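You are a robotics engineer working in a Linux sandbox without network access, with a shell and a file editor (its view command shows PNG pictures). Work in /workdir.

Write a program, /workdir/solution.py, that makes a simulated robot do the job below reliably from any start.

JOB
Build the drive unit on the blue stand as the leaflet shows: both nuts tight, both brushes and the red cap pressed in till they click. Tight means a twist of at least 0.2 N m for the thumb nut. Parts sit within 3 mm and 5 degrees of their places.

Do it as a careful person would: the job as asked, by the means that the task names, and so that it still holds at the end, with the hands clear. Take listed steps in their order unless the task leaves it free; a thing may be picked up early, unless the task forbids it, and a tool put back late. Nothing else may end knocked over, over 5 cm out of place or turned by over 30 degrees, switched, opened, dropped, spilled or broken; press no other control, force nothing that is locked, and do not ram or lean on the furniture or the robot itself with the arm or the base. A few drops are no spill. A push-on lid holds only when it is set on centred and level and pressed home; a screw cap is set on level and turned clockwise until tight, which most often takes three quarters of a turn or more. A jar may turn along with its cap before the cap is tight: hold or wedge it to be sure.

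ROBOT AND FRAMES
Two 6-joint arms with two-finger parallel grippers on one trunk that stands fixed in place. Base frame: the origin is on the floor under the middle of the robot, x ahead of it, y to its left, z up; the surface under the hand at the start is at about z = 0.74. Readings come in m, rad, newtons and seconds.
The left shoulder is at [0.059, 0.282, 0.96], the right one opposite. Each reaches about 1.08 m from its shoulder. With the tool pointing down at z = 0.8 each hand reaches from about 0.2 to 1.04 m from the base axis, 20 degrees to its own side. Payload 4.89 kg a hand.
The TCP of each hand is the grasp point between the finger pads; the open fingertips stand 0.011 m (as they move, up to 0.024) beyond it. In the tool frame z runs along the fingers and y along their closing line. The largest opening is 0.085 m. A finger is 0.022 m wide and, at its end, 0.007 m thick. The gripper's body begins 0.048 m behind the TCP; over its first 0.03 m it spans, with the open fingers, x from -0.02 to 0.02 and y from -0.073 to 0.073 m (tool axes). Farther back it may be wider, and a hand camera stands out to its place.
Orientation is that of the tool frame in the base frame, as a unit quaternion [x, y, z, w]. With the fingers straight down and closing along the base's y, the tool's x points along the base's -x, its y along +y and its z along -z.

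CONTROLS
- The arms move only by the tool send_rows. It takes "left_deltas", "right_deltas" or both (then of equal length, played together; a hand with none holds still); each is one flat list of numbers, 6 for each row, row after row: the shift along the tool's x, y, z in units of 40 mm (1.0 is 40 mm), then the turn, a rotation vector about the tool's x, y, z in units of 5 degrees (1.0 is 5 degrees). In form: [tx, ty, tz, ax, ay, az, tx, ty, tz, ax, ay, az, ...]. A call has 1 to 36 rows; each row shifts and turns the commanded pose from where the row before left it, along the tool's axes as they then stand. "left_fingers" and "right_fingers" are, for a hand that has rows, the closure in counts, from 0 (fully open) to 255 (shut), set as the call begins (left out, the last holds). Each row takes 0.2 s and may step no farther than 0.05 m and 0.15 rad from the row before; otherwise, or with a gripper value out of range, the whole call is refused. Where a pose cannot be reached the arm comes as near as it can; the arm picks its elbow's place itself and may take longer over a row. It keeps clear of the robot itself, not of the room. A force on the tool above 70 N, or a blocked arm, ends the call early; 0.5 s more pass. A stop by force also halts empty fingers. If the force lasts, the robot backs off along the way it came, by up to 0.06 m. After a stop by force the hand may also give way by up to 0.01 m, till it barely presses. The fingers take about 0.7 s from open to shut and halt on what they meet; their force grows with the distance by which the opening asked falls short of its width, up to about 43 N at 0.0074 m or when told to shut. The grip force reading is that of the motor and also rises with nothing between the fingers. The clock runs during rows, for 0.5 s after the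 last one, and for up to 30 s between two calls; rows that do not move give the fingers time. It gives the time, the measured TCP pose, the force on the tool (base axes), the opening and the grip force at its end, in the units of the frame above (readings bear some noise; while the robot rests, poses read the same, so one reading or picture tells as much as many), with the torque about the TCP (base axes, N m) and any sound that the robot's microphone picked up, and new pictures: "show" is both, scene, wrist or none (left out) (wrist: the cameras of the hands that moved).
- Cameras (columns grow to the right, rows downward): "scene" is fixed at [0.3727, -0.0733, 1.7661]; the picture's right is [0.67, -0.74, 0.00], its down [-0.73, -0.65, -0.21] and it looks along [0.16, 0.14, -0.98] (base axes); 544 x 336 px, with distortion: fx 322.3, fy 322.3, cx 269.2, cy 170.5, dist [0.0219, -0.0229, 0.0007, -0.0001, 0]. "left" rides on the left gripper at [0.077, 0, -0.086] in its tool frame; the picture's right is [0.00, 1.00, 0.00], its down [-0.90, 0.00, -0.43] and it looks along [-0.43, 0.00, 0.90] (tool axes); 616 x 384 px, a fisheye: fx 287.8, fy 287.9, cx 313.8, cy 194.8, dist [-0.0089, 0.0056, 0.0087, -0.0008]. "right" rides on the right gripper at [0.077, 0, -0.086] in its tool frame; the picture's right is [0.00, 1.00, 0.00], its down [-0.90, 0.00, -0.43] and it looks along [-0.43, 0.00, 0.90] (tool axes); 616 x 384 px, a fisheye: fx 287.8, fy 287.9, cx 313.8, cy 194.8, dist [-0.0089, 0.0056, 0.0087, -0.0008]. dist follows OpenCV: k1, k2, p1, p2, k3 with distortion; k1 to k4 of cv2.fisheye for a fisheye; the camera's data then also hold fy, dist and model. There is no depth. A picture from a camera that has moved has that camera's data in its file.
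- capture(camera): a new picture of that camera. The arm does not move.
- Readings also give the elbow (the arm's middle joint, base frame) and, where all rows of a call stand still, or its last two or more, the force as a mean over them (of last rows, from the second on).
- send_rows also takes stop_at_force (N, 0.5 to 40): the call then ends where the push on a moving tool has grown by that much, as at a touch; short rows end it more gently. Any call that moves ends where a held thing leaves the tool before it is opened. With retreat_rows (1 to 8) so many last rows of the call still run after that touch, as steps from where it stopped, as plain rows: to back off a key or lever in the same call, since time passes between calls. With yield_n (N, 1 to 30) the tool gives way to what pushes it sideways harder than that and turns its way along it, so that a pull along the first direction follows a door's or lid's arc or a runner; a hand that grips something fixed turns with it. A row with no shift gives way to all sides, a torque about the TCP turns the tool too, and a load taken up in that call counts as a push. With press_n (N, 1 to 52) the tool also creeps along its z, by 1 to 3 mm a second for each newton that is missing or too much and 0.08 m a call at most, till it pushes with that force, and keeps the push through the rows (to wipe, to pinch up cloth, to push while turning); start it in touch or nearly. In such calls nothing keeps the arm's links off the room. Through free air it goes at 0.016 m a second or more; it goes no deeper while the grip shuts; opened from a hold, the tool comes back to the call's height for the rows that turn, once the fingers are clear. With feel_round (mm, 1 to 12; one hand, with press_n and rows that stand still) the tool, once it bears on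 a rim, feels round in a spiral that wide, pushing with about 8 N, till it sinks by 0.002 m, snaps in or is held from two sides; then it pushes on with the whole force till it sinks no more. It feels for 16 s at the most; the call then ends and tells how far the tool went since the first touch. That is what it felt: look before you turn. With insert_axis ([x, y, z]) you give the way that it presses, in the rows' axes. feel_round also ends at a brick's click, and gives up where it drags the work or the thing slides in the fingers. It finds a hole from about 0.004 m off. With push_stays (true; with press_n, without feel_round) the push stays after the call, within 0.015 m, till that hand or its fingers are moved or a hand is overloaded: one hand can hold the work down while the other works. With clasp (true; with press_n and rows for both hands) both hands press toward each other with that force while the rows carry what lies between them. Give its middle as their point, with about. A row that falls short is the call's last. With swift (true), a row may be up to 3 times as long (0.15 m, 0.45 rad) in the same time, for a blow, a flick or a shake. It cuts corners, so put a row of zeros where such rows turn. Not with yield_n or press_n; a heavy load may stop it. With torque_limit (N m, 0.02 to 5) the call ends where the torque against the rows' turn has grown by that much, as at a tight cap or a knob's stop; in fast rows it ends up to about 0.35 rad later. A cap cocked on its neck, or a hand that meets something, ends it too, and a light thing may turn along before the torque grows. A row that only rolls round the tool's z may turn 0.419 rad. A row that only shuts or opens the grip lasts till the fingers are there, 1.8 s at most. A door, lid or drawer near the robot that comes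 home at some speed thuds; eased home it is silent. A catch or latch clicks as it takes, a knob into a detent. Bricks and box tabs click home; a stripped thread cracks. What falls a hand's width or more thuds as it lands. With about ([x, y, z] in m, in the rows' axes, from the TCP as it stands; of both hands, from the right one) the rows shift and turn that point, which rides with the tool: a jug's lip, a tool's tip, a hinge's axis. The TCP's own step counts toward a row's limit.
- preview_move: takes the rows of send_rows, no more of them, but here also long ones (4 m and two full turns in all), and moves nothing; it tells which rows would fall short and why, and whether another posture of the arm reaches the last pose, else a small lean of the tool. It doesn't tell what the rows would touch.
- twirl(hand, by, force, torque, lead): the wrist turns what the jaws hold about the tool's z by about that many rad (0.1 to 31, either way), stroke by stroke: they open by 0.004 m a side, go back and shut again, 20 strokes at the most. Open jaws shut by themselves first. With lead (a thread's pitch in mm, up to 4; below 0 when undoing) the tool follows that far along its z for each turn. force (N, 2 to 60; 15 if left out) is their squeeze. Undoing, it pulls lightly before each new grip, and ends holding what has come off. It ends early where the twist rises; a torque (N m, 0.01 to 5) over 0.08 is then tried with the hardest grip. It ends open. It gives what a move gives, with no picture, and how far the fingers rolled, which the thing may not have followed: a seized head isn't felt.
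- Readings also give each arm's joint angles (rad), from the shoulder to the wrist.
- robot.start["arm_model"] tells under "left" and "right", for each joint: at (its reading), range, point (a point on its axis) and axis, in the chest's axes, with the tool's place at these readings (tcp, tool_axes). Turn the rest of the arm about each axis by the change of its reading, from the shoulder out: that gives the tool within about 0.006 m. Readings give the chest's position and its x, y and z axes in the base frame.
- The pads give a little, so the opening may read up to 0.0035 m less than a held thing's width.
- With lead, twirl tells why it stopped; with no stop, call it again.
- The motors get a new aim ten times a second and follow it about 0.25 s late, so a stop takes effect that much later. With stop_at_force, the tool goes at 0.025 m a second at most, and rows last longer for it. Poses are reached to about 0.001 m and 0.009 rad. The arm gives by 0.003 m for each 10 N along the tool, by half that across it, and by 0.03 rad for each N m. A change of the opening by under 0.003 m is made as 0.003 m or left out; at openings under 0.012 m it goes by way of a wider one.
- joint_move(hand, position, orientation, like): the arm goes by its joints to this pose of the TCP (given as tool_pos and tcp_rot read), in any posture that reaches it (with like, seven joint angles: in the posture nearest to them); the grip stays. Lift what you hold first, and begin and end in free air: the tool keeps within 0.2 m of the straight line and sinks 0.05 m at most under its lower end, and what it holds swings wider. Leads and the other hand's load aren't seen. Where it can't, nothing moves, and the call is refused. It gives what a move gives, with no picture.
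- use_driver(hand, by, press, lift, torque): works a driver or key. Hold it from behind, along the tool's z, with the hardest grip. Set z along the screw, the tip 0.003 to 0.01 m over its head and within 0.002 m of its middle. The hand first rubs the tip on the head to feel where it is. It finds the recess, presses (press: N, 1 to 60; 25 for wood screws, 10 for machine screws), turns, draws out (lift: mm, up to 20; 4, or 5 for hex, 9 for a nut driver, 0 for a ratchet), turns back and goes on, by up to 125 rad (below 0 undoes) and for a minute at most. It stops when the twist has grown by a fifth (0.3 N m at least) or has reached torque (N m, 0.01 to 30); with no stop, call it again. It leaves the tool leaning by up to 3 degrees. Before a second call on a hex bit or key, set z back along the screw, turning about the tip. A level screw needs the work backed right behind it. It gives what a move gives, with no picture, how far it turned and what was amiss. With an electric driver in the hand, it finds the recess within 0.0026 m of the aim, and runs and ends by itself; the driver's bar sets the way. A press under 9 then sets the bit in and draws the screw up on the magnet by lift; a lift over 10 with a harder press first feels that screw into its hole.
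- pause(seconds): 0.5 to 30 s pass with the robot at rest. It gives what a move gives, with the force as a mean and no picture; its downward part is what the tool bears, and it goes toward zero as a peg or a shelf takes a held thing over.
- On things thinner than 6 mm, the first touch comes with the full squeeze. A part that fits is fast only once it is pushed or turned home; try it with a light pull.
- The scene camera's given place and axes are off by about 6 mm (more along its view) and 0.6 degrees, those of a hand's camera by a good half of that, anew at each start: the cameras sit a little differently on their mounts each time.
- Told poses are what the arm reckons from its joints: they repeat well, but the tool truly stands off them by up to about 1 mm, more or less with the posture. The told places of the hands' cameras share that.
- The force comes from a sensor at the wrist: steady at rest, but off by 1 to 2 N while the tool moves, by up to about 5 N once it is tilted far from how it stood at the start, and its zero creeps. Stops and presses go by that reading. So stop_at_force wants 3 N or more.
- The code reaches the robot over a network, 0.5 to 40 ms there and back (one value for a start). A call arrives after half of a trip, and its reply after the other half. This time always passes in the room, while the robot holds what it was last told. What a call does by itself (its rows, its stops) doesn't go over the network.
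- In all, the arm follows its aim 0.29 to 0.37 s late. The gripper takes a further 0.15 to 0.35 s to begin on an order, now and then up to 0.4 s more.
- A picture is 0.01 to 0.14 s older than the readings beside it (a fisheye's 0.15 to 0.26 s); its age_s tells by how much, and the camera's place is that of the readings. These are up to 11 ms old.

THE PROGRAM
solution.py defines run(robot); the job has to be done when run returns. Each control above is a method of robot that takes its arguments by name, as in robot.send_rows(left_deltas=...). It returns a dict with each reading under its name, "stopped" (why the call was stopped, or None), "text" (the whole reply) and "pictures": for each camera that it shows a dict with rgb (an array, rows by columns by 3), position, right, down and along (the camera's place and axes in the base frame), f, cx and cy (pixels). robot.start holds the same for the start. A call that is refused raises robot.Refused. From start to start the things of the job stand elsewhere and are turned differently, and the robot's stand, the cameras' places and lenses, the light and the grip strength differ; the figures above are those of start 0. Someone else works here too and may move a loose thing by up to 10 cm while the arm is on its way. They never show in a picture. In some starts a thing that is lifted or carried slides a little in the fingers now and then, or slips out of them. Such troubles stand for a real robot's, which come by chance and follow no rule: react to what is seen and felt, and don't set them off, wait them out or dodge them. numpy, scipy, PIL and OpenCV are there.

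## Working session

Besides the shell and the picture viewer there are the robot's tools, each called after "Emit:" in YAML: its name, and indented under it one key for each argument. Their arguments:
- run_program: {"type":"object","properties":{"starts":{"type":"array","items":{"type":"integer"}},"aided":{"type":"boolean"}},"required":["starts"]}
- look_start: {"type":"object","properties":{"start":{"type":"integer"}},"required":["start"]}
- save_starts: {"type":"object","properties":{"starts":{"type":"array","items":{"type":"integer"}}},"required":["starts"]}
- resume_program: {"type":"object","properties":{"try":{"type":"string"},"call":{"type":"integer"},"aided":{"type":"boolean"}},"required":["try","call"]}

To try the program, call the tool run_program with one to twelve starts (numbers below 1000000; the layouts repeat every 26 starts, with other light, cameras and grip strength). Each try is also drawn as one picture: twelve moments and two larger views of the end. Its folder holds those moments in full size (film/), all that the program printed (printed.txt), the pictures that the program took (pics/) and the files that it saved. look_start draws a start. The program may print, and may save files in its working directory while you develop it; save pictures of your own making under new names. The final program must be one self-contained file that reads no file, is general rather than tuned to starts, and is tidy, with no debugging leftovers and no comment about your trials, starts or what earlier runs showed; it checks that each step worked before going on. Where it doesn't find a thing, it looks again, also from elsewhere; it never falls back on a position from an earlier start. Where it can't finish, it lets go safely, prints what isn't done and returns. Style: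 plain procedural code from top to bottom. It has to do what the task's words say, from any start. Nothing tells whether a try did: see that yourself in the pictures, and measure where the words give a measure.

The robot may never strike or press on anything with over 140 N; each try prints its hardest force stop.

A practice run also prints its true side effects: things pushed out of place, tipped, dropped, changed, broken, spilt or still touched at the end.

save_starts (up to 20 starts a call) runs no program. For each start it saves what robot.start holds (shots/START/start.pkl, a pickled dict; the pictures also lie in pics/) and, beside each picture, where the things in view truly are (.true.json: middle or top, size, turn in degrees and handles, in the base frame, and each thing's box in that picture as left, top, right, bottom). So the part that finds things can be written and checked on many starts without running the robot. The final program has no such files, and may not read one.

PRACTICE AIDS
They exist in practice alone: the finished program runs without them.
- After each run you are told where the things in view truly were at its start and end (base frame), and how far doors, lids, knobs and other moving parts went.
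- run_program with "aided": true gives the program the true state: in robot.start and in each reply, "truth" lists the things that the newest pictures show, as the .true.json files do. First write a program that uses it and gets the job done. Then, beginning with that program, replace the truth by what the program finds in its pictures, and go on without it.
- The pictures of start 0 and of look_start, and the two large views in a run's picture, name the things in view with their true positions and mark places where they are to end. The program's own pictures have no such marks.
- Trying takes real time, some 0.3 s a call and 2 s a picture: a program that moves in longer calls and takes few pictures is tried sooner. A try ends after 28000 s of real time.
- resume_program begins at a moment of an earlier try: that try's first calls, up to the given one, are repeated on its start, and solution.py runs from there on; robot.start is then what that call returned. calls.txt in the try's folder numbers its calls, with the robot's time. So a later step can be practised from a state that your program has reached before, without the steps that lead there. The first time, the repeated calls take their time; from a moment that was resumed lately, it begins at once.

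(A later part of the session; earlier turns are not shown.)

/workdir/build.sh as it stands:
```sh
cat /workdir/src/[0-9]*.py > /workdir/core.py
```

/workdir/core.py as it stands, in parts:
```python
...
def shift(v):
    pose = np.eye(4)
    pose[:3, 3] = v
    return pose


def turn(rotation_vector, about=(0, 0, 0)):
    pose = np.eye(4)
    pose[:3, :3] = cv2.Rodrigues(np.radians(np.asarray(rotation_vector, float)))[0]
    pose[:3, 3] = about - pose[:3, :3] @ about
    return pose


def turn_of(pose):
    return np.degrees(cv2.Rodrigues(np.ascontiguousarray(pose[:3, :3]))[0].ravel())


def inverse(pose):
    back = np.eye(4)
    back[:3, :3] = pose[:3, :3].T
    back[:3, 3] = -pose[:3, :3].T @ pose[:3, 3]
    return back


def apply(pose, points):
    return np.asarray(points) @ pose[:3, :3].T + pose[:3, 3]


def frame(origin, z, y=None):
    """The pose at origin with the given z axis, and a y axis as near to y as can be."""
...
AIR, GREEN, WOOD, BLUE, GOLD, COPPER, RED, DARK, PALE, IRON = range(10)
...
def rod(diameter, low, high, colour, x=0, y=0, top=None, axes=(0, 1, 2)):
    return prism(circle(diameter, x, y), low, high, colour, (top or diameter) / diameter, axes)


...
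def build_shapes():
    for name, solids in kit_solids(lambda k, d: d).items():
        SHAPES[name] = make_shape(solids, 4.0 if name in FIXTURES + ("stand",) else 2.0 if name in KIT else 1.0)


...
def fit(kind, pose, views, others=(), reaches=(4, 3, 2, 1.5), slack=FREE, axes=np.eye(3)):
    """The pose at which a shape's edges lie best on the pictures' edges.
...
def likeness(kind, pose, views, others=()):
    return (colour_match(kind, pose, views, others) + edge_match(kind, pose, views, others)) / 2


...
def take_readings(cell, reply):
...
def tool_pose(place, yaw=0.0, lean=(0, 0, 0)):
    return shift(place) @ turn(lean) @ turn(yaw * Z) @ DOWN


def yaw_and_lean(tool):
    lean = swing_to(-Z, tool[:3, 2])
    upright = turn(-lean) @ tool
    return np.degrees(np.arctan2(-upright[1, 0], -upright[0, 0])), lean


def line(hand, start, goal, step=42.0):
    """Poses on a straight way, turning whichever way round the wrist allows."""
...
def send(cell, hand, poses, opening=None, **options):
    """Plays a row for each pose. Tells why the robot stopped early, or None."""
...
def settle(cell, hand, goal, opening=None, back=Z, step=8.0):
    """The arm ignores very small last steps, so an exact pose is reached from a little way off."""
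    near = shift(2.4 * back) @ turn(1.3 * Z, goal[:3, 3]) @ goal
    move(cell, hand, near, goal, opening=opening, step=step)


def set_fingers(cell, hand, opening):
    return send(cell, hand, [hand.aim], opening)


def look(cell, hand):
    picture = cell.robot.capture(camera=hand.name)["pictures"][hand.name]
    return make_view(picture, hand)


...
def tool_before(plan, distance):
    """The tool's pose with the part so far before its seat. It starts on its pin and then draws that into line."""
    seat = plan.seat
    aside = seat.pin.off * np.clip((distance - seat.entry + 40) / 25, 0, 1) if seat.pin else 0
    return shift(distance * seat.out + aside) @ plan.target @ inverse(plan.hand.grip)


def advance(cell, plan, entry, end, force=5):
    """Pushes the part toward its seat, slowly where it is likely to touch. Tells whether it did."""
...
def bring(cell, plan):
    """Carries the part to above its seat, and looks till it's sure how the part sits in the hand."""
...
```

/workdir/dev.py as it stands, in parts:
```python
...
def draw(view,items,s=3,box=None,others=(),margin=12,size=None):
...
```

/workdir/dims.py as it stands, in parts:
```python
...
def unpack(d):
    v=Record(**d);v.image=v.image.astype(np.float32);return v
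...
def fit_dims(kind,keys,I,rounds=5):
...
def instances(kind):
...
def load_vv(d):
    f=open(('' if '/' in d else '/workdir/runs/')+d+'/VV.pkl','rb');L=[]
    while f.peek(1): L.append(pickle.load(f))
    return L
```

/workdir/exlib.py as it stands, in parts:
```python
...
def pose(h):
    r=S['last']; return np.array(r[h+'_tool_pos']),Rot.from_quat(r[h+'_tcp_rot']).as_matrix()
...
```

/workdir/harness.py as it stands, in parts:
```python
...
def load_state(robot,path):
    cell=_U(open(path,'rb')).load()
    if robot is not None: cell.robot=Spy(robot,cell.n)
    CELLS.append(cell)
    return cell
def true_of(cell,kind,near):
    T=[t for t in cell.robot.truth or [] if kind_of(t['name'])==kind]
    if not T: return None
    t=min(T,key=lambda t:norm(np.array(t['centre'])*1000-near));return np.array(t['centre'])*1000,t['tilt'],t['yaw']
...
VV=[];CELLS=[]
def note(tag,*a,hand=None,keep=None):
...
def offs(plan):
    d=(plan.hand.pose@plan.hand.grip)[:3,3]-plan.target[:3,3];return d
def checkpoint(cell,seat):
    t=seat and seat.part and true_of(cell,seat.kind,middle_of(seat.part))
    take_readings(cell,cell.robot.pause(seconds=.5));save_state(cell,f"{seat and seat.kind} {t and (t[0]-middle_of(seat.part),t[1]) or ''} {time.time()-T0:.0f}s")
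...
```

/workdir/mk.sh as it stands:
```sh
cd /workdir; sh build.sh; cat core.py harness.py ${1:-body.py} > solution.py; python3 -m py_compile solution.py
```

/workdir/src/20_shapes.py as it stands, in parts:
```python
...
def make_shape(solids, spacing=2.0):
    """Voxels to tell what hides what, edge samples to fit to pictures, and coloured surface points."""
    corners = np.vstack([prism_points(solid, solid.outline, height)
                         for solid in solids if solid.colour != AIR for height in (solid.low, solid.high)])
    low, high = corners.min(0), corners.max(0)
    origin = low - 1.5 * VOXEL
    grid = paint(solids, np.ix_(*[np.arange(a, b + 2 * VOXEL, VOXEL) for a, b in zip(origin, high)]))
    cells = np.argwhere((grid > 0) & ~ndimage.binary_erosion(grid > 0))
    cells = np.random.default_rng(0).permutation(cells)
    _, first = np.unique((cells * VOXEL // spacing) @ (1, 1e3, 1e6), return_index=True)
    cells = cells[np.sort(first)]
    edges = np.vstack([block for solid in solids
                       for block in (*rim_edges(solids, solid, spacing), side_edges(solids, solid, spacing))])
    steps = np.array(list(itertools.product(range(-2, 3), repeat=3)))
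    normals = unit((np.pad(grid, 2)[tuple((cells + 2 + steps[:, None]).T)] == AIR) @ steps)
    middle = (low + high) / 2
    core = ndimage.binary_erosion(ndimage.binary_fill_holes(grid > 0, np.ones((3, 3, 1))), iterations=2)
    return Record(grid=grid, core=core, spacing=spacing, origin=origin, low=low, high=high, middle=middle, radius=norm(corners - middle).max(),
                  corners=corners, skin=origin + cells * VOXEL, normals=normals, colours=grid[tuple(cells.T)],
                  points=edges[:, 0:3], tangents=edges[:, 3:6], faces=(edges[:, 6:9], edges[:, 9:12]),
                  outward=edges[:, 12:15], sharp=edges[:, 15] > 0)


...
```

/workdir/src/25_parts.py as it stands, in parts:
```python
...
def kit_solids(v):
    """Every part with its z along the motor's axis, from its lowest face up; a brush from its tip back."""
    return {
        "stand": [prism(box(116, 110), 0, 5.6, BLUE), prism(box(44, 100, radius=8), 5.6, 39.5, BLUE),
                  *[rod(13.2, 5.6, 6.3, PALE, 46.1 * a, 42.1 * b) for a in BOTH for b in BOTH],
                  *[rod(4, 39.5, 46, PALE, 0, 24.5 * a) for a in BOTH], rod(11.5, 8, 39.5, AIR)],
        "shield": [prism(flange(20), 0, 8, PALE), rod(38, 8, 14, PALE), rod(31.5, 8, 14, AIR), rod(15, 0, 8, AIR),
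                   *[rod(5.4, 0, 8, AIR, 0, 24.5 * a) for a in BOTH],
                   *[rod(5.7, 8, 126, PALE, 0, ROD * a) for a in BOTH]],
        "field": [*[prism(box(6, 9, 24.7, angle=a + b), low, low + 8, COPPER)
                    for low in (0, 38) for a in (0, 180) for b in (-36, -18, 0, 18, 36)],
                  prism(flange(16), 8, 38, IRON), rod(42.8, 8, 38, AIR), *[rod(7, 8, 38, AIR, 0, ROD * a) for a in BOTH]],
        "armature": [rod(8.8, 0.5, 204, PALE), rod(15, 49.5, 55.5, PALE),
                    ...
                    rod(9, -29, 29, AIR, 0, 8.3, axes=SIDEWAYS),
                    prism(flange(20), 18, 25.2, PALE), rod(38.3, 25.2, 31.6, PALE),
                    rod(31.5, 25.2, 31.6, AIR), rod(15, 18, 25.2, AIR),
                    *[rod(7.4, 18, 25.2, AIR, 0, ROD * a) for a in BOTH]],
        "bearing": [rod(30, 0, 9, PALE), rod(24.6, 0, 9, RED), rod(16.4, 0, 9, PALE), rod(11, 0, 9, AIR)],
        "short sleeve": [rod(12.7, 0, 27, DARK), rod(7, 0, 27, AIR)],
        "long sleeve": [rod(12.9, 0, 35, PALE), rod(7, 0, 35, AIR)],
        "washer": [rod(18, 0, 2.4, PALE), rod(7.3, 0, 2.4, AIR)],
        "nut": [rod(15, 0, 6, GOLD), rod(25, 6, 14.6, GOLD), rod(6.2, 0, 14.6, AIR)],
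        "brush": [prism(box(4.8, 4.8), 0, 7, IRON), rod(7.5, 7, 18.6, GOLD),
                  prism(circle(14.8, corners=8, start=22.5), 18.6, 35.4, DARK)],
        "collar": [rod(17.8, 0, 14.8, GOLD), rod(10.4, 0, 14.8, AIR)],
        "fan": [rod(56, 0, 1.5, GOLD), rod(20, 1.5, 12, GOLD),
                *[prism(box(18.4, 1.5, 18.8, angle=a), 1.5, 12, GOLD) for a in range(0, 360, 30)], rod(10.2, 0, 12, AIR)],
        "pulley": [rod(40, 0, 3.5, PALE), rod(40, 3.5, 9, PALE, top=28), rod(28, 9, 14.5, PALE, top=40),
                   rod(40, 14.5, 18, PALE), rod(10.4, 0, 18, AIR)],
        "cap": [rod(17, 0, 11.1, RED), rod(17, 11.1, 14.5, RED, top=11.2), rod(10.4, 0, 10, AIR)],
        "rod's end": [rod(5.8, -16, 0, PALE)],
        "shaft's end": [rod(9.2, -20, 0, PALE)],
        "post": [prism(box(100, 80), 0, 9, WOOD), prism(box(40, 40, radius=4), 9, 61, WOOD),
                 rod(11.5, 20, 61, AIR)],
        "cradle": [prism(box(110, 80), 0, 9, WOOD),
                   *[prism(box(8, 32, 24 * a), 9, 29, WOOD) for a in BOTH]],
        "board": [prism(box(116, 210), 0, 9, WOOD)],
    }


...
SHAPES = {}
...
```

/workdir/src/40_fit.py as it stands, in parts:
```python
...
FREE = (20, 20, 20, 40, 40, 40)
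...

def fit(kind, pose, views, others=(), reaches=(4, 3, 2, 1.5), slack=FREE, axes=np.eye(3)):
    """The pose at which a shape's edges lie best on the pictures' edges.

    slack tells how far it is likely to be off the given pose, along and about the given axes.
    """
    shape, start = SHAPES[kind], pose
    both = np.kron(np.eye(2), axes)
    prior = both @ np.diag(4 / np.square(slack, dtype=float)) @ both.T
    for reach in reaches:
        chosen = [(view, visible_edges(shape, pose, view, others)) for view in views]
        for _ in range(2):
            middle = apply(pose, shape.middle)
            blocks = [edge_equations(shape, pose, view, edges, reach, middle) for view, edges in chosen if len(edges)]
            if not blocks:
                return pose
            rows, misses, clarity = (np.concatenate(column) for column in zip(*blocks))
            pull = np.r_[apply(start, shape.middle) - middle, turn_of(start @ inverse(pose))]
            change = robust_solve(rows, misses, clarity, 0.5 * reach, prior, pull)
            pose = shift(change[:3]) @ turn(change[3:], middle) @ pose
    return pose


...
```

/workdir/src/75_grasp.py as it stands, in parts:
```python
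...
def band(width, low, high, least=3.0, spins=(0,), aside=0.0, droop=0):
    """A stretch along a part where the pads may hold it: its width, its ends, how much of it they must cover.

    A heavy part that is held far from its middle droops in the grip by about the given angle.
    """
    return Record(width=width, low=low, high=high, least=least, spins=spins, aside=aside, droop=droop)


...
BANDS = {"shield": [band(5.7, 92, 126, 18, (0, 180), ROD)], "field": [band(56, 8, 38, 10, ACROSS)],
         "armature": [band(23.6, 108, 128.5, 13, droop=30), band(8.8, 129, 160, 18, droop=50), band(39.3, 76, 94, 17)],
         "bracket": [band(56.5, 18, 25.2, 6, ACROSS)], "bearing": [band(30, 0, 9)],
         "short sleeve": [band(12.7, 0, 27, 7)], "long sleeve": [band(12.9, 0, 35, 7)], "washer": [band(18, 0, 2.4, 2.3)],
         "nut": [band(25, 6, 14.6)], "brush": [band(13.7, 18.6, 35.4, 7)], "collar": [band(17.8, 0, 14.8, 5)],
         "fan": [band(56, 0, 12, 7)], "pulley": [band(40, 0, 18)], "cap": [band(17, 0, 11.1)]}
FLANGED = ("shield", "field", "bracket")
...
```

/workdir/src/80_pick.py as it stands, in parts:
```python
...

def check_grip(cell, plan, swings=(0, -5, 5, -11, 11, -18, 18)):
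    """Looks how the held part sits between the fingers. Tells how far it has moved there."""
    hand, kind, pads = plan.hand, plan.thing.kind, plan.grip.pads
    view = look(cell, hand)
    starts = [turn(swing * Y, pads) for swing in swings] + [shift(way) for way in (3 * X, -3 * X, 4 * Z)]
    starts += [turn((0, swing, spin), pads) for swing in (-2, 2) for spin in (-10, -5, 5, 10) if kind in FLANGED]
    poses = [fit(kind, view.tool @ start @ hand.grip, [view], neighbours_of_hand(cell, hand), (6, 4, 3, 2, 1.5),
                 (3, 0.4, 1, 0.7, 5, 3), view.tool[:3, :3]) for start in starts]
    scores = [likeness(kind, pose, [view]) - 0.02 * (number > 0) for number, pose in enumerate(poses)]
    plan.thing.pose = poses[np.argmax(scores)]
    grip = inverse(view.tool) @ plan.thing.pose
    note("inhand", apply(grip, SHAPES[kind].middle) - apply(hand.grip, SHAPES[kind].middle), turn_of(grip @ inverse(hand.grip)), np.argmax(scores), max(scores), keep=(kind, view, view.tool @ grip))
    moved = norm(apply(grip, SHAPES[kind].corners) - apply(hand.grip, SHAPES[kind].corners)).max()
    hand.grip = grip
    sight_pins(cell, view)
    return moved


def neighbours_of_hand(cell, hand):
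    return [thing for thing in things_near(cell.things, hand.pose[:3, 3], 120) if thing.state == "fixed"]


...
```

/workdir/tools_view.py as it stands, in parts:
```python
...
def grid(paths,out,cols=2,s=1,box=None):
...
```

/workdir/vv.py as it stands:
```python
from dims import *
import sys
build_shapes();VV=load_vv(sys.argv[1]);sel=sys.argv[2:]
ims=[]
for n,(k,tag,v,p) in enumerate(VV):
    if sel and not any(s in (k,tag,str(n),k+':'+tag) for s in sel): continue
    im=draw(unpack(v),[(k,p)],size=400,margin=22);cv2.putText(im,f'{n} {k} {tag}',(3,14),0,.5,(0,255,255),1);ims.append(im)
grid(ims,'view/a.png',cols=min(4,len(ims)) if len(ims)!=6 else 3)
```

View /workdir/view/a.png

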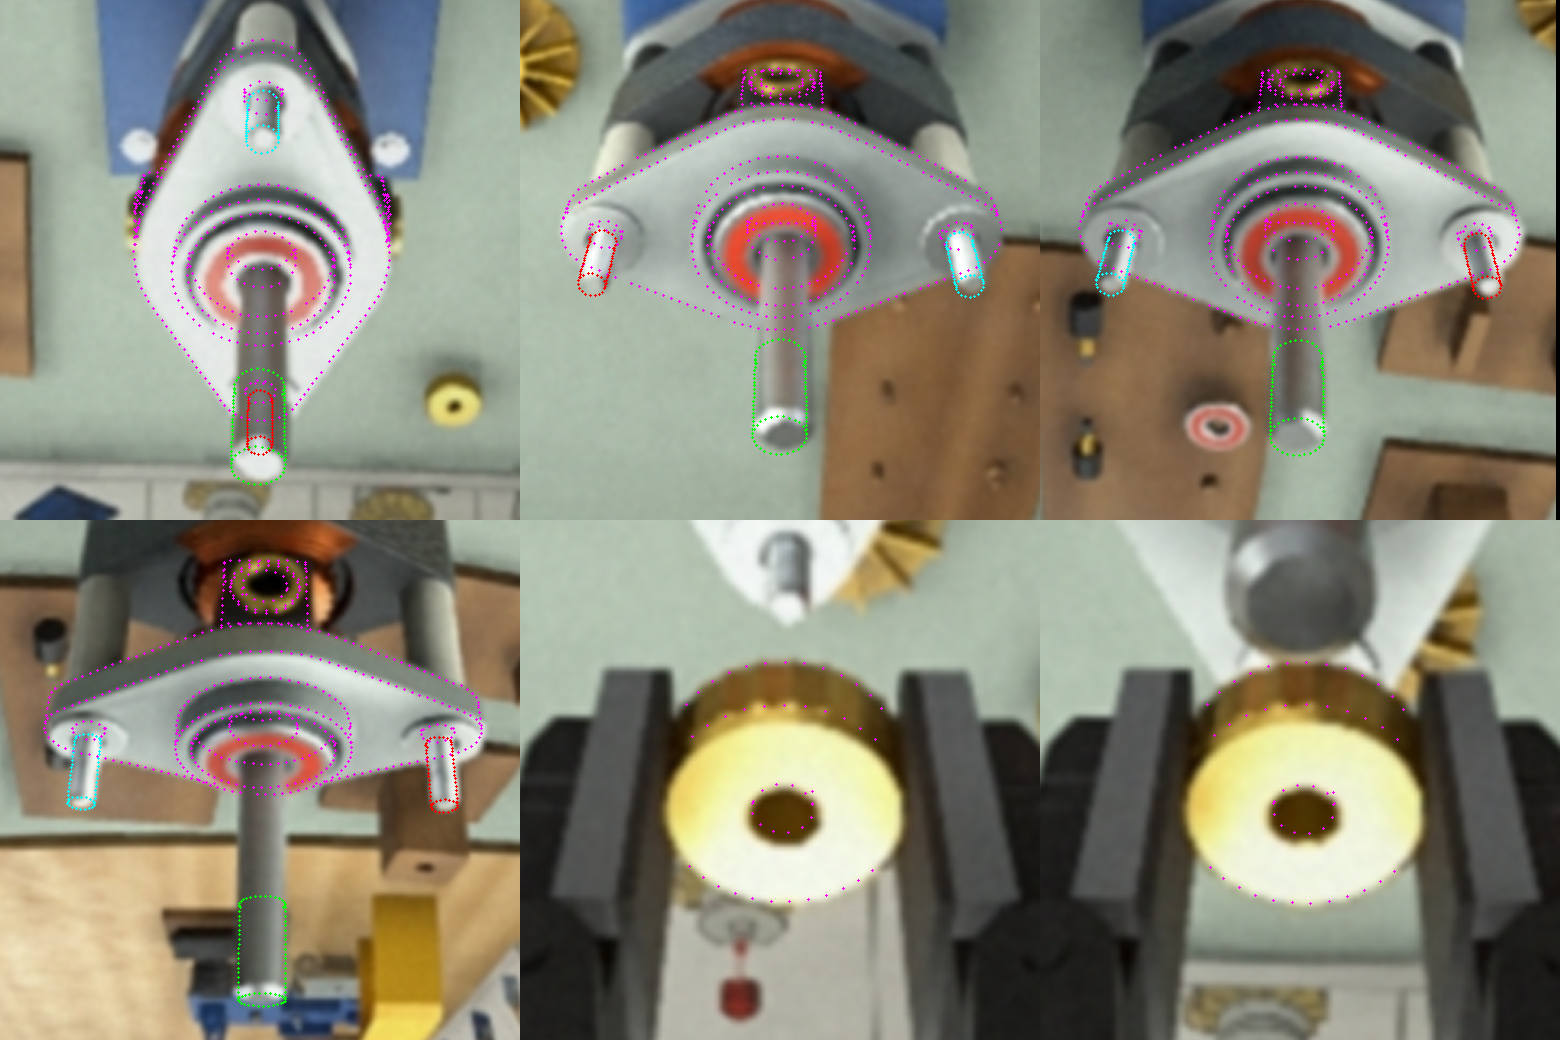

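```bash
cd /workdir; grep -h -E "inhand|PLAN" runs/01[3-7]_start20/printed.txt | cut -c1-110; cat > t14.py <<'E'
from dims import *
build_shapes();VV=load_vv('018_start20')
cell=load_state(None,'/workdir/runs/018_start20/state_342.pkl')
k,tag,v,p=VV[5];v=unpack(v)
g=cell.plan.grip.pose;print(g)
ims=[draw(v,[(k,v.tool@g)],size=600,margin=15)]
k,tag,w,p=VV[4];ims.append(draw(unpack(w),[(k,p)],size=600,margin=15))
grid(ims,'view/a.png',cols=2)
E
python3 t14.py
```

```text
  inhand [2.17 0.48 0.47] [-0.54 -1.2  -3.82] 0.63
  inhand [-0.05  0.56 -0.02] [0.04 0.23 0.06] 0.74
  inhand [ 0.38  0.26 -0.05] [ 0.05 -0.43  0.53] 0.71
  inhand [-0.3   0.18  0.01] [ 0.04 -1.33 -0.37] 0.71
   inhand [-0.17  0.18 -0.41] [-0.05 -0.55  0.64] 0.65 #1
   inhand [-0.91 -0.01  0.05] [-0.05 -9.56  0.53] 0.39 #4
   inhand [-1.41  0.15 -0.12] [ 0.06 -2.88 -0.84] 0.36 #5
   inhand [-1.61  0.25 -0.15] [-0.06 -2.49  0.67] 0.39 #6
   inhand [-2.69 -0.09  0.93] [-0.   -8.73  0.16] 0.38 #7
   inhand [-1.17  0.12  0.62] [ 0.48 -3.46 -3.54] 0.43 #8
   inhand [-2.41 -0.02  0.64] [-0.08 -7.52  0.44] 0.51 #9
   inhand [-0.55  0.13  0.01] [ 0.01 -0.37 -0.04] 0.60 #12
   inhand [-0.14  0.08  0.03] [ 0.01 -0.24 -0.03] 0.70 #15
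   inhand [-0.47  0.26  0.22] [-0.04 -0.55 -0.41] 0.67 #18
   inhand [-0.12  0.11  0.11] [-0.19 -0.17 -0.02] 0.68 #19
   inhand [-4.47  0.14  8.11] [ -0.33 -30.35  -1.53] 9 0.38 #1
   inhand [ 0.13  0.26 -0.37] [-0.12 -0.51  1.78] 0 0.57 #2
   inhand [ 0.2  -0.07 -0.04] [ 0.06  0.3  -1.12] 0 0.56 #3
   PLAN long sleeve left 0 12.90 [0.79 0.   1.51] True
   inhand [-0.23 -0.01  0.02] [-0.05  0.41 -0.02] 0 0.33 #1
   inhand [ 0.04 -0.01  0.02] [-0.04  0.27 -0.01] 0 0.31 #5
   PLAN long sleeve left 0 12.90 [0.79 0.   1.51] True
   inhand [-0.37  0.06  0.01] [ 0.09 -0.03 -0.02] 0 0.49 #13
   PLAN bracket right -30 56.50 [1.5  0.67 1.02] True
   inhand [-0.45  0.5  -0.03] [ 0.43  0.03 -0.05] 0 0.46 #18
   PLAN bearing right 0 30 [2.11 0.   0.3 ] True
   inhand [-0.28  0.46  0.19] [0.04 0.24 0.01] 0 0.54 #23
   PLAN washer left 0 18 [1.   0.5  0.72] True
   inhand [-0.02  0.18  0.02] [0.   0.27 0.01] 0 0.74 #29
   PLAN washer left 0 18 [1.   0.5  0.72] True
   inhand [-0.23  0.18  0.01] [ 0.01  0.53 -0.02] 0 0.55 #38
[[-1.    0.    0.   -0.  ]
 [ 0.    1.    0.    0.  ]
 [-0.    0.   -1.   25.78]
 [ 0.    0.    0.    1.  ]]
```

View /workdir/view/a.png

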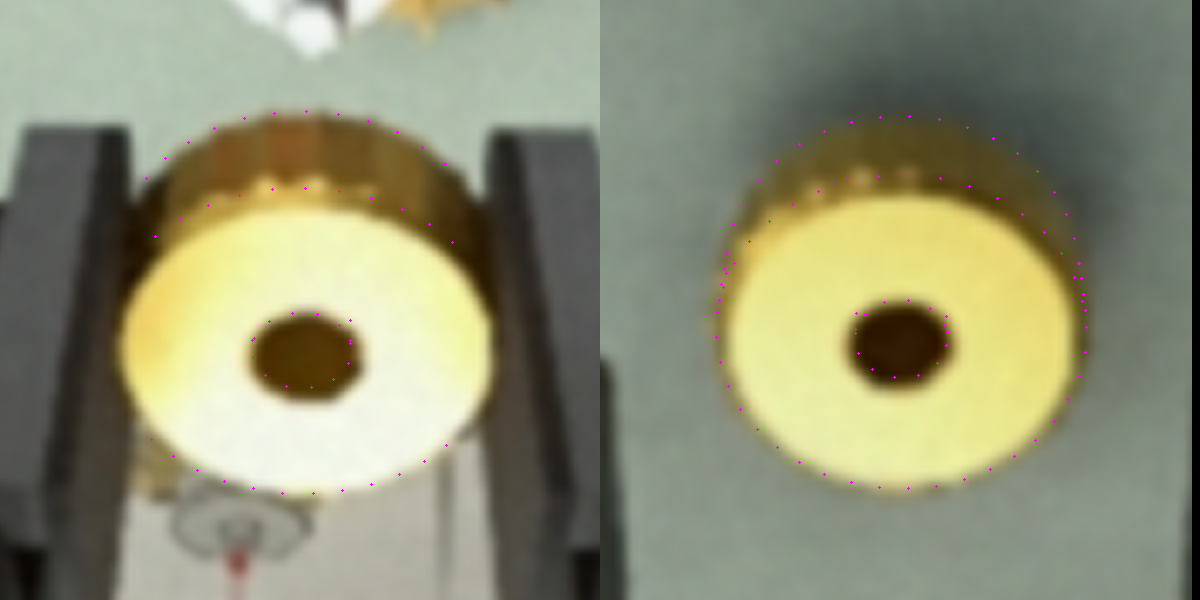

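```bash
cd /workdir; rm -f par.json; python3 - <<'E'
s=open('src/25_parts.py').read()
s=s.replace('''"nut": [rod(15, 0, 6, GOLD), rod(25, 6, 14.6, GOLD), rod(6.2, 0, 14.6, AIR)],''','''"nut": [rod(15, 0, v('nl',6), GOLD), rod(v('nd',25), v('nl',6), v('nh',15)-1, GOLD), rod(v('nd',25), v('nh',15)-1, v('nh',15), GOLD, top=v('nt',23.4)), rod(v('nb',6.8), 0, v('nh',15), AIR)],''')
s=s.replace('''"shaft's end": [rod(9.2, -20, 0, PALE)],''','''"shaft's end": [rod(v('sd',9.2), -20, -v('sc',2), PALE), rod(v('sd',9.2), -v('sc',2), 0, PALE, top=v('st',7))],''')
open('src/25_parts.py','w').write(s)
E
cat > t14.py <<'E'
from dims import *
build_shapes();VV=load_vv('018_start20')
cell=load_state(None,'/workdir/runs/018_start20/state_342.pkl')
I=instances('nut');print(len(I))
fit_dims('nut',['nl','nd','nh','nt','nb'],I)
W=[unpack(VV[i][2]) for i in (0,1,2,3,8,11,14)]
pin=cell.pins[2];I=[[pin.pose,W,(20,20,20,.01,.01,.01)]]
fit_dims(pin.kind,['sd','sc','st'],I,8);print(I[0][0][:3,3]-pin.pose[:3,3])
ims=[draw(w,[(pin.kind,I[0][0])],size=300,margin=10) for w in W]
for pin in cell.pins[:2]:
    p=fit(pin.kind,pin.pose,W[1:4],slack=(20,20,20,.01,.01,.01));print(p[:3,3]-pin.pose[:3,3])
    ims+=[draw(w,[(pin.kind,p)],size=300,margin=10) for w in W[2:5]]
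p=fit('bracket',VV[0][3],W[:4]);print(p[:3,3]-VV[0][3][:3,3],turn_of(p@inverse(VV[0][3])))
grid(ims,'view/a.png',cols=5)
E
python3 t14.py
```

```text
5
nut {'nl': 6.3, 'nd': 25.1, 'nh': 14.9, 'nt': 24.2, 'nb': 6.1} [0.79, 0.82, 0.79, 0.8, 0.85]
shaft's end {'sd': 9.9, 'sc': 1.6, 'st': 7.0} [0.74]
[-0.45  0.5   0.04]
[ 0.16  1.04 -0.16]
[-0.13 -0.79 -1.72]
[0.79 0.09 0.2 ] [ 0.12 -0.3   0.44]
```

View /workdir/view/a.png

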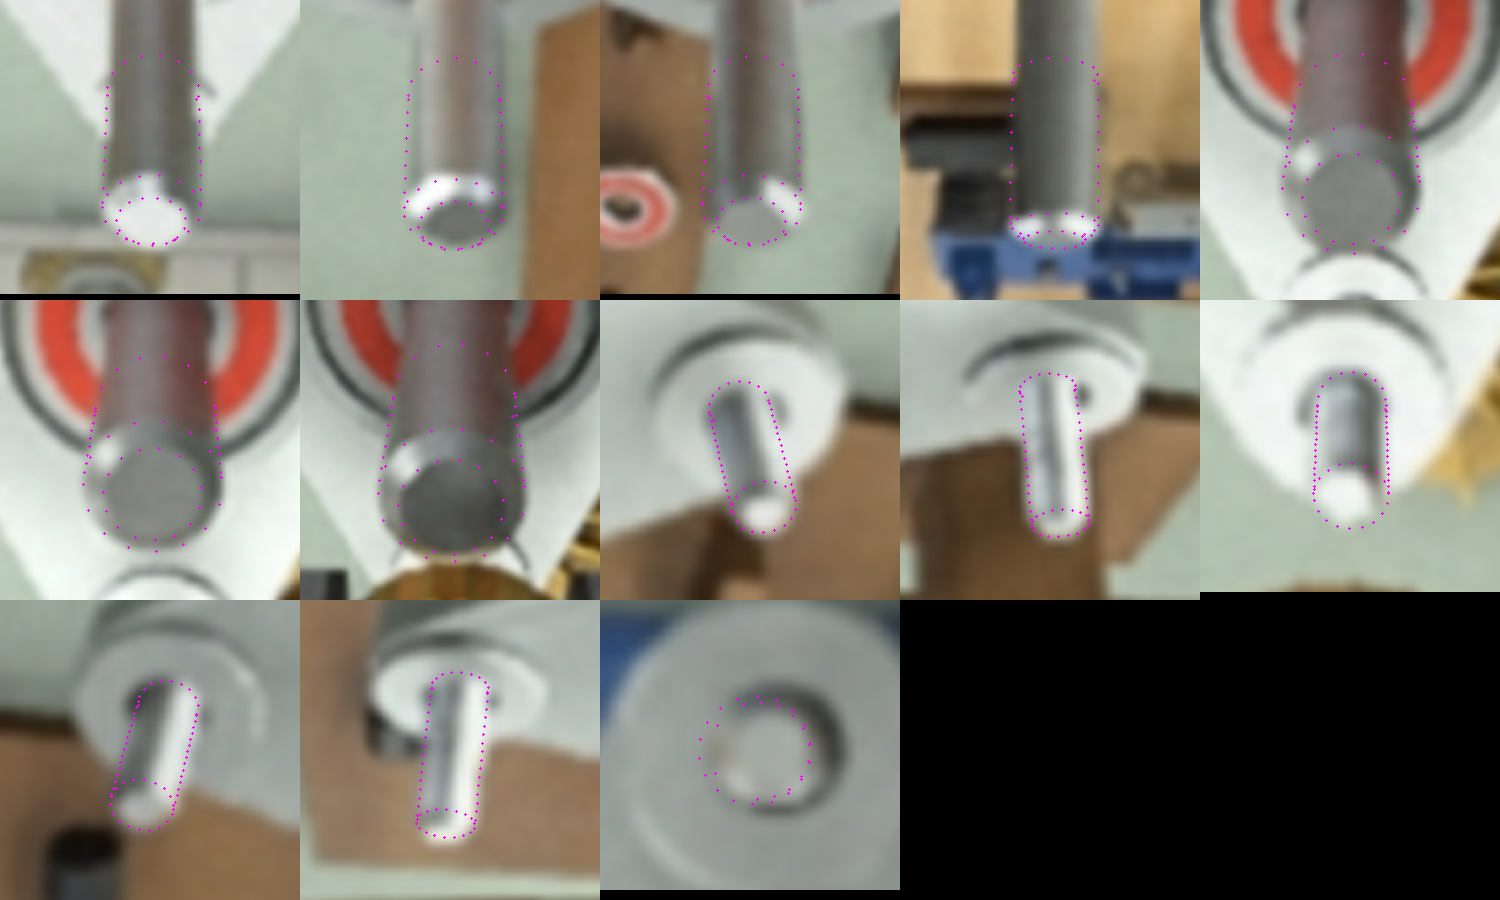

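```bash
cd /workdir; python3 - <<'E'
import re
def sub(f,a,b,n=1):
    s=open(f).read();assert a in s,(f,a);open(f,'w').write(s.replace(a,b) if n==0 else s.replace(a,b,n))
s=open('src/25_parts.py').read()
s=re.sub(r'''        "nut": .*\n''','''        "nut": [rod(15, 0, 6.2, GOLD), rod(25, 6.2, 14, GOLD), rod(25, 14, 15, GOLD, top=23.8), rod(6.5, 0, 15, AIR)],\n''',s)
s=re.sub(r'''        "rod's end": .*\n''','''        "rod's end": [rod(6, -16, -1, PALE), rod(6, -1, 0, PALE, top=4.2)],\n''',s)
s=re.sub(r'''        "shaft's end": .*\n''','''        "shaft's end": [rod(9.9, -20, -1.6, PALE), rod(9.9, -1.6, 0, PALE, top=7)],\n''',s)
s=s.replace('''"""Every part with its z along the motor's axis, from its lowest face up; a brush from its tip back."""''','''"""Every part with its z along the motor's axis, from its lowest face up; a brush from its tip back.

    The ends of the rods and of the shaft count from their tops and have no edges where they are cut off.
    """''')
open('src/25_parts.py','w').write(s)
sub('src/20_shapes.py','''    steps = np.array(list(itertools.product(range(-2, 3), repeat=3)))''','''    edges = edges[edges[:, 2] > min(low[2] + 0.1, -0.1)]
    steps = np.array(list(itertools.product(range(-2, 3), repeat=3)))''')
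sub('src/40_fit.py','slack=FREE, axes=np.eye(3)):','slack=FREE, axes=np.eye(3), about=None):')
sub('src/40_fit.py','along and about the given axes.','along the given axes and about them through a point.')
sub('src/40_fit.py','''    both = np.kron''','''    pivot = shape.middle if about is None else apply(inverse(pose), about)
    both = np.kron''')
sub('src/40_fit.py','middle = apply(pose, shape.middle)','middle = apply(pose, pivot)')
sub('src/40_fit.py','apply(start, shape.middle) - middle','apply(start, pivot) - middle')
s=open('src/80_pick.py').read()
a=s.index('def check_grip');b=s.index('    plan.thing.pose = poses[np.argmax(scores)]')
s=s[:a]+'''def check_grip(cell, plan, swings=(0, -5, 5, -11, 11, -18, 18), height_known=False):
    """Looks how the held part sits between the fingers. Tells how far it has moved there.

    One picture can't tell a slide down from a shift aside. A slide is taken as the likelier, unless a touch rules it out.
    """
    hand, kind = plan.hand, plan.thing.kind
    view = look(cell, hand)
    pads = apply(view.tool, plan.grip.pads)
    axes = frame(pads, Z, view.tool[:3, 1])[:3, :3]
    slack = (2, 0.4, 0.05) if height_known else (0.15, 0.4, 0.6) if SHAPES[kind].radius < 30 else (0.6, 0.4, 1)
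    slides = [3 * axes[:, 0], -3 * axes[:, 0]] if height_known else [3 * Z, -3 * Z, -6 * Z, -10 * Z]
    turns = [swing * Y for swing in swings]
    turns += [(0, swing, spin) for swing in (-2, 2) for spin in (-10, -5, 5, 10) if kind in FLANGED]
    starts = [turn(view.tool[:3, :3] @ way, pads) for way in turns] + [shift(slide) for slide in slides]
    poses = [fit(kind, start @ view.tool @ hand.grip, [view], neighbours_of_hand(cell, hand), (6, 4, 3, 2, 1.5),
                 (*slack, 0.7, 5, 3), axes, apply(start, pads)) for start in starts]
    scores = [likeness(kind, pose, [view]) - 0.03 * (number > 0) for number, pose in enumerate(poses)]
'''+s[b:]
open('src/80_pick.py','w').write(s)
sub('src/75_grasp.py','band(8.8, 129','band(10, 129')
sub('src/75_grasp.py','band(25, 6, 14.6)','band(25, 6, 14.5)')
E
cat > ed.py <<'E'
import re
def sub(f,a,b,n=1):
    f=f if '/' in f or f.endswith('.py') else __import__('glob').glob(f'/workdir/src/{f}_*')[0]
    s=open(f).read();assert a in s,(f,a);open(f,'w').write(s.replace(a,b) if n==0 else s.replace(a,b,n))
def put(f,code):
    "replace (or append) the top-level functions in code"
    f=f if '/' in f or f.endswith('.py') else __import__('glob').glob(f'/workdir/src/{f}_*')[0]
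    s=open(f).read()
    for block in re.split(r'\n\n\n(?=def |@)',code.strip()):
        name=re.search(r'def (\w+)\(',block).group(1)
        m=re.search(r'^(@[^\n]*\n)?def '+name+r'\(.*?(?=\n\n\n|\n*\Z)',s,re.S|re.M)
        s=s[:m.start()]+block+s[m.end():] if m else s.rstrip('\n')+'\n\n\n'+block+'\n\n\n'
    open(f,'w').write(s)
def cut(f,name):
    f=__import__('glob').glob(f'/workdir/src/{f}_*')[0];s=open(f).read()
    m=re.search(r'^(@[^\n]*\n)?def '+name+r'\(.*?(\n\n\n|\Z)',s,re.S|re.M);open(f,'w').write(s[:m.start()]+s[m.end():])
E
cat >> harness.py <<'E'
def txt(r): return [l[:260] for l in r['text'].split('\n') if not l.startswith(('left_','right_','chest')) and 'joints allow' not in l]
E
cat > body.py <<'E'
def run(robot):
    build_shapes();cell=load_state(robot,'/workdir/runs/018_start20/state_342.pkl')
    plan=cell.plan;hand=plan.hand;seat=plan.seat;hand.grip=plan.grip.pose
    bring(cell,plan)
    settle(cell,hand,tool_before(plan,seat.entry+4));note('before',offs(plan))
    advance(cell,plan,seat.entry,-5,4);note('adv',offs(plan),yaw_and_lean(hand.pose),hand=hand)
    checkpoint(cell,None)
    def st(tag):
        take_readings(cell,cell.robot.send_rows(left_deltas=[0]*18,show='scene'))
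        note(tag,offs(plan),yaw_and_lean(hand.pose),true_of(cell,'nut',plan.target[:3,3]),hand=hand)
    st('a')
    for by in (0.5,-0.5):
        r=cell.robot.twirl(hand='left',by=by,lead=1*np.sign(by));take_readings(cell,r);print(by,txt(r));hand.aim=hand.pose;st('tw')
        break
E
sh mk.sh
```

```text
(no output)
```

Emit:
resume_program:
  try: "018_start20"
  call: 342
  aided: true

```text
start 20: the program ran to its end; ended at 677 s after 8 calls; force stops 0; side effects: none; picture: runs/019_start20/film.png
truly, at the start (base frame, m): end shield middle [0.653, 0.159, 0.803], turned -3.0 degrees; field stack middle [0.719, 0.3, 0.763], turned -50.0 degrees; motor armature middle [0.703, -0.194, 0.76], turned 84.0 degrees; brush bracket middle [0.743, -0.087, 0.757], turned 173.0 degrees; ball bearing middle [0.587, -0.136, 0.759], turned -98.0 degrees; short sleeve middle [0.535, -0.07, 0.753], turned -72.0 degrees; long sleeve middle [0.547, 0.338, 0.757], turned 141.0 degrees; thick washer middle [0.507, 0.281, 0.758], turned -90.0 degrees; ball bearing middle [0.579, -0.19, 0.759], turned -98.0 degrees; short sleeve middle [0.456, 0.081, 0.753], turned 70.0 degrees; long sleeve middle [0.637, 0.247, 0.757], turned 122.0 degrees; thick washer middle [0.507, 0.227, 0.758], turned -90.0 degrees; shaft collar middle [0.406, 0.123, 0.747], turned 47.0 degrees; cooling fan middle [0.716, 0.015, 0.746], turned 131.0 degrees; belt pulley middle [0.421, -0.084, 0.749], turned -159.0 degrees; thumb nut middle [0.42, 0.263, 0.747], turned 86.0 degrees
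truly, at the end (base frame, m): end shield middle [0.615, 0.0, 0.843], turned -90.0 degrees; field stack middle [0.615, -0.001, 0.83], turned -90.0 degrees; motor armature middle [0.615, 0.0, 0.848], turned 101.0 degrees; brush bracket middle [0.616, 0.0, 0.878], turned 90.0 degrees; ball bearing middle [0.615, 0.0, 0.892], turned -100.0 degrees; short sleeve middle [0.576, 0.0, 0.801], turned -124.0 degrees; long sleeve middle [0.654, 0.0, 0.862], turned 151.0 degrees; thick washer middle [0.576, 0.0, 0.889], turned -90.0 degrees; ball bearing middle [0.579, -0.189, 0.759], turned -93.0 degrees; short sleeve middle [0.655, 0.0, 0.801], turned 13.0 degrees; long sleeve middle [0.576, 0.0, 0.862], turned 122.0 degrees; thick washer middle [0.655, 0.0, 0.889], turned -90.0 degrees; shaft collar middle [0.406, 0.123, 0.747], turned 47.0 degrees; cooling fan middle [0.716, 0.015, 0.746], turned 131.0 degrees; belt pulley middle [0.421, -0.084, 0.749], turned -159.0 degrees; thumb nut middle [0.654, 0.0, 0.904], turned 58.0 degrees
   inhand [ 0.    0.18 -0.27] [ 0.04 -0.42  0.01] 0 0.49 #0
   pin rod's end [0.14 0.79] 0.80 #1
   pin rod's end [0.5  0.85] 0.70 #2
   pin shaft's end [-2.5   0.35] 0.51 #3
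   before [-0.44  0.12 20.39]
   adv [-0.14  0.37  6.89] (np.float64(-0.11459152082900122), array([-0.34,  0.46,  0.  ])) F[-1.1  0.1  0.8] Tz0.00 o24.7 ['stopped in row 7 ( FORCE']
== state 347: None  81s
   a [-0.14  0.37  6.89] (np.float64(-0.22918281247557193), array([-0.34,  0.46,  0.  ])) (array([654.,   0., 904.]), 0, 86.0) F[-0.8  0.1  0.3] Tz-0.02 o24.7 
0.5 ['clock: 676.2', 'fingers rolled: 0.506', 'strokes: 1']
   tw [0.12 0.23 6.79] (np.float64(-28.600554898371165), array([-0.11,  0.5 ,  0.  ])) (array([654.,   0., 904.]), 0, 58.0) F[-0.4  0.2  0.5] Tz0.01 o37.2
```

```bash
cd /workdir; cat > body.py <<'E'
def run(robot):
    build_shapes();cell=load_state(robot,'/workdir/runs/019_start20/state_347.pkl')
    plan=cell.plan;hand=plan.hand;seat=plan.seat
    def st(tag):
        take_readings(cell,cell.robot.send_rows(left_deltas=[0]*18,show='scene'))
        note(tag,offs(plan),round(yaw_and_lean(hand.pose)[0]),true_of(cell,'nut',plan.target[:3,3]),cell.robot.n,hand=hand)
    place=plan.target[:3,3]*(1,1,0)+hand.pose[2,3]*Z
    yaw=0
    for k in range(30):
        ys=np.linspace(yaw,-50,8)[1:]
        poses=[hand.aim]+[tool_pose(place-(yaw-y)/360*1.5*Z,y) for y in ys]
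        s=send(cell,hand,poses,0,torque_limit=0.25);place=poses[-1][:3,3]
        if s: print(txt(cell.reply),hand.torque)
        st(k)
        if s: break
        send(cell,hand,[hand.aim]+[tool_pose(place,y) for y in np.linspace(-50,50,6)[1:]],33);yaw=50
E
sh mk.sh;python3 vv.py 019_start20
```

```text
(no output)
```

Emit:
resume_program:
  try: "019_start20"
  call: 347
  aided: true

```text
start 20: the program ran to its end; ended at 800 s after 62 calls; force stops 0; side effects: mb bracket is still touched; mb nut0 is still touched; picture: runs/020_start20/film.png
truly, at the start (base frame, m): end shield middle [0.653, 0.159, 0.803], turned -3.0 degrees; field stack middle [0.719, 0.3, 0.763], turned -50.0 degrees; motor armature middle [0.703, -0.194, 0.76], turned 84.0 degrees; brush bracket middle [0.743, -0.087, 0.757], turned 173.0 degrees; ball bearing middle [0.587, -0.136, 0.759], turned -98.0 degrees; short sleeve middle [0.535, -0.07, 0.753], turned -72.0 degrees; long sleeve middle [0.547, 0.338, 0.757], turned 141.0 degrees; thick washer middle [0.507, 0.281, 0.758], turned -90.0 degrees; ball bearing middle [0.579, -0.19, 0.759], turned -98.0 degrees; short sleeve middle [0.456, 0.081, 0.753], turned 70.0 degrees; long sleeve middle [0.637, 0.247, 0.757], turned 122.0 degrees; thick washer middle [0.507, 0.227, 0.758], turned -90.0 degrees; shaft collar middle [0.406, 0.123, 0.747], turned 47.0 degrees; cooling fan middle [0.716, 0.015, 0.746], turned 131.0 degrees; belt pulley middle [0.421, -0.084, 0.749], turned -159.0 degrees; thumb nut middle [0.42, 0.263, 0.747], turned 86.0 degrees
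truly, at the end (base frame, m): end shield middle [0.612, -0.003, 0.845], turned -91.0 degrees; field stack middle [0.612, -0.003, 0.832], turned -91.0 degrees; motor armature middle [0.612, -0.002, 0.848], turned 103.0 degrees; brush bracket middle [0.61, -0.004, 0.881], turned 89.0 degrees; ball bearing middle [0.61, -0.003, 0.895], turned -102.0 degrees; short sleeve middle [0.575, 0.0, 0.802], turned -125.0 degrees; long sleeve middle [0.65, -0.004, 0.867], turned 150.0 degrees; thick washer middle [0.571, -0.004, 0.89], turned -90.0 degrees; ball bearing middle [0.579, -0.189, 0.759], turned -93.0 degrees; short sleeve middle [0.653, -0.001, 0.806], turned 12.0 degrees; long sleeve middle [0.572, -0.003, 0.863], turned 121.0 degrees; thick washer middle [0.648, -0.005, 0.894], turned -91.0 degrees; shaft collar middle [0.406, 0.123, 0.747], turned 47.0 degrees; cooling fan middle [0.716, 0.015, 0.746], turned 131.0 degrees; belt pulley middle [0.421, -0.084, 0.749], turned -159.0 degrees; thumb nut middle [0.648, -0.006, 0.903], turned 39.0 degrees
   0 [ 0.26 -0.23  6.69] -50 (array([654.,   0., 904.]), 0, 36.0) 349 F[-0.5 -0.4  0.1] Tz0.00 o24.7 
   1 [ 0.16 -0.23  6.49] -50 (array([654.,   0., 903.]), 0, -64.0) 352 F[-0.5 -0.4  0. ] Tz-0.01 o24.5 
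   2 [ 0.44 -0.06  5.99] -50 (array([654.,   0., 903.]), 0, -164.0) 355 F[ 0.1 -0.4  0.3] Tz0.00 o24.7 
   3 [0.34 0.04 5.59] -50 (array([654.,   0., 903.]), 0, 96.0) 358 F[ 0.  -0.4  2.6] Tz0.02 o24.5 
   4 [0.16 0.17 4.69] -50 (array([654.,   0., 902.]), 0, -4.0) 361 F[-0.2 -0.1 -0.2] Tz0.00 o24.7 
   5 [0.18 0.12 4.39] -51 (array([654.,   0., 902.]), 0, -104.0) 364 F[ 0.2 -0.4  2.1] Tz0.02 o24.5 
   6 [0.16 0.27 3.29] -51 (array([654.,   0., 902.]), 0, 155.0) 367 F[-0.2 -0.1  2.4] Tz0.02 o24.7 
   7 [0.18 0.12 2.79] -50 (array([654.,   0., 902.]), 0, 55.0) 370 F[-0.3  0.   2.3] Tz0.07 o24.7 
   8 [ 0.38 -0.18  2.49] -51 (array([654.,   0., 901.]), 0, -45.0) 373 F[0.8 0.1 2.5] Tz0.02 o24.7 
   9 [-0.06 -0.46  2.19] -51 (array([654.,   0., 901.]), 0, -147.0) 376 F[0.5 0.3 2.2] Tz0.03 o24.7 
   10 [ 0.49 -1.2   0.39] -51 (array([654.,   0., 901.]), 0, 112.0) 379 F[ 0.9 -1.1  2.9] Tz0.03 o24.7 
   11 [ 0.36 -1.23  0.09] -51 (array([654.,   0., 901.]), 0, 11.0) 382 F[ 1.1 -1.3  2.5] Tz0.03 o24.7 
   12 [ 0.49 -0.9  -0.61] -51 (array([654.,   0., 900.]), 0, -90.0) 385 F[ 0.5 -1.5  2.3] Tz0.00 o24.7 
   13 [ 0.38 -0.74 -1.11] -51 (array([654.,   0., 900.]), 0, 170.0) 388 F[ 1.5 -2.2  2.8] Tz0.05 o24.7 
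   14 [ 0.24 -1.18 -1.91] -50 (array([654.,   0., 900.]), 0, 69.0) 391 F[ 1.2 -1.2  2.5] Tz0.02 o24.5 
   15 [ 0.14 -0.79 -2.51] -51 (array([654.,   0., 900.]), 0, -31.0) 394 F[ 2.8 -1.5  2.5] Tz0.03 o24.7 
   16 [ 0.61 -1.36 -2.61] -50 (array([654.,   0., 899.]), 0, -132.0) 397 F[ 2.8 -1.1  3.7] Tz0.04 o24.5 
   17 [ 0.73 -1.03 -2.91] -50 (array([654.,   0., 899.]), 0, 126.0) 400 F[ 0.7 -2.3  3.1] Tz0.03 o24.7 
   18 [ 0.83 -1.63 -3.01] -50 (array([654.,   0., 899.]), 0, 24.0) 403 F[ 1.1 -2.3  5.8] Tz0.10 o24.5 
   19 [ 0.97 -1.86 -3.21] -50 (array([654.,   0., 898.]), 0, -78.0) 406 F[ 1.9 -3.4  5.9] Tz0.11 o24.7 
['clock: 799.2', 'stopped in row 5 (left hand): the held thing left the tool; the commanded pose is now the measured one'] [-0.07 -0.11  0.  ]
   20 [13.97  7.81 -1.79] 4 (array([648.,  -6., 903.]), 4, 39.0) 409 F[ 5.4  3.9 -2.1] Tz0.00 o0.0
```

View /workdir/view/a.png

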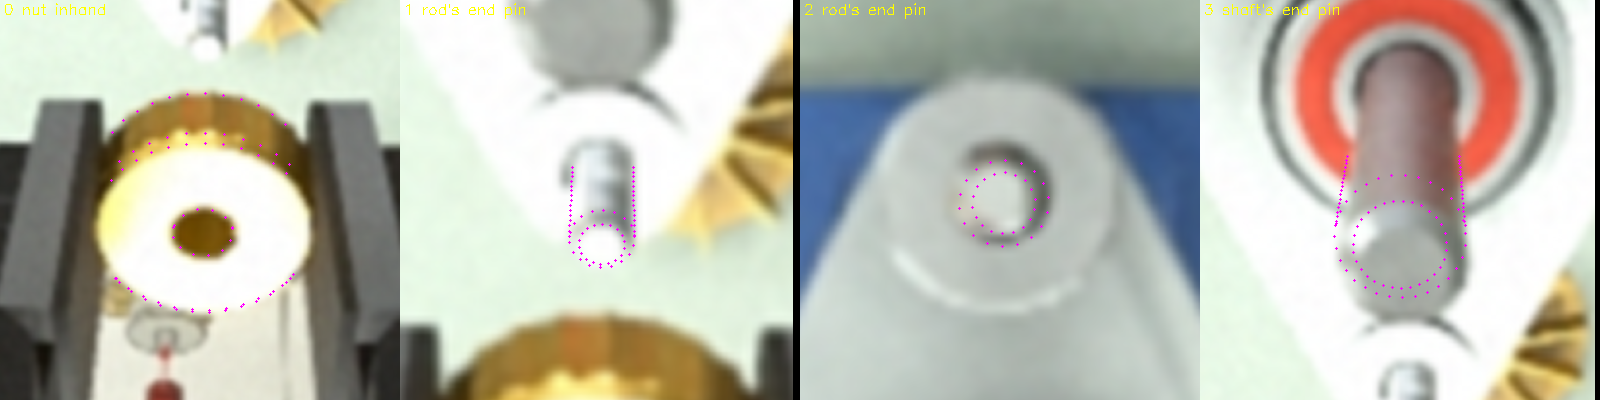

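```bash
cd /workdir; cat > body.py <<'E'
def run(robot):
    build_shapes();cell=load_state(robot,'/workdir/runs/019_start20/state_347.pkl')
    plan=cell.plan;hand=plan.hand;seat=plan.seat
    def st(tag):
        take_readings(cell,cell.robot.send_rows(left_deltas=[0]*18,show='scene'))
        note(tag,true_of(cell,'nut',plan.target[:3,3]),cell.robot.n)
    place=plan.target[:3,3]*(1,1,0)+hand.pose[2,3]*Z
    set_fingers(cell,hand,35);stops=0
    for k in range(34):
        send(cell,hand,[tool_pose(place,y) for y in np.linspace(yaw_and_lean(hand.aim)[0],47,6)[1:]] if 0 else line(hand,hand.aim,tool_pose(place,47)))
        if k==22: checkpoint(cell,None)
        r=cell.robot.twirl(hand='left',by=1.6,lead=1,torque=0.35);take_readings(cell,r);hand.aim=hand.pose
        note(k,hand.pose[:3,3]-place,offs(plan)[2],round(yaw_and_lean(hand.pose)[0]),hand=hand)
        place=place-1.6/6.283*Z
        if k%5==0 or r['stopped']: st(k)
        if r['stopped']:
            stops+=1;print({k:v for k,v in r.items() if not k.startswith(('left','right','text','pic'))})
            if stops==2: break
E
sh mk.sh
```

```text
(no output)
```

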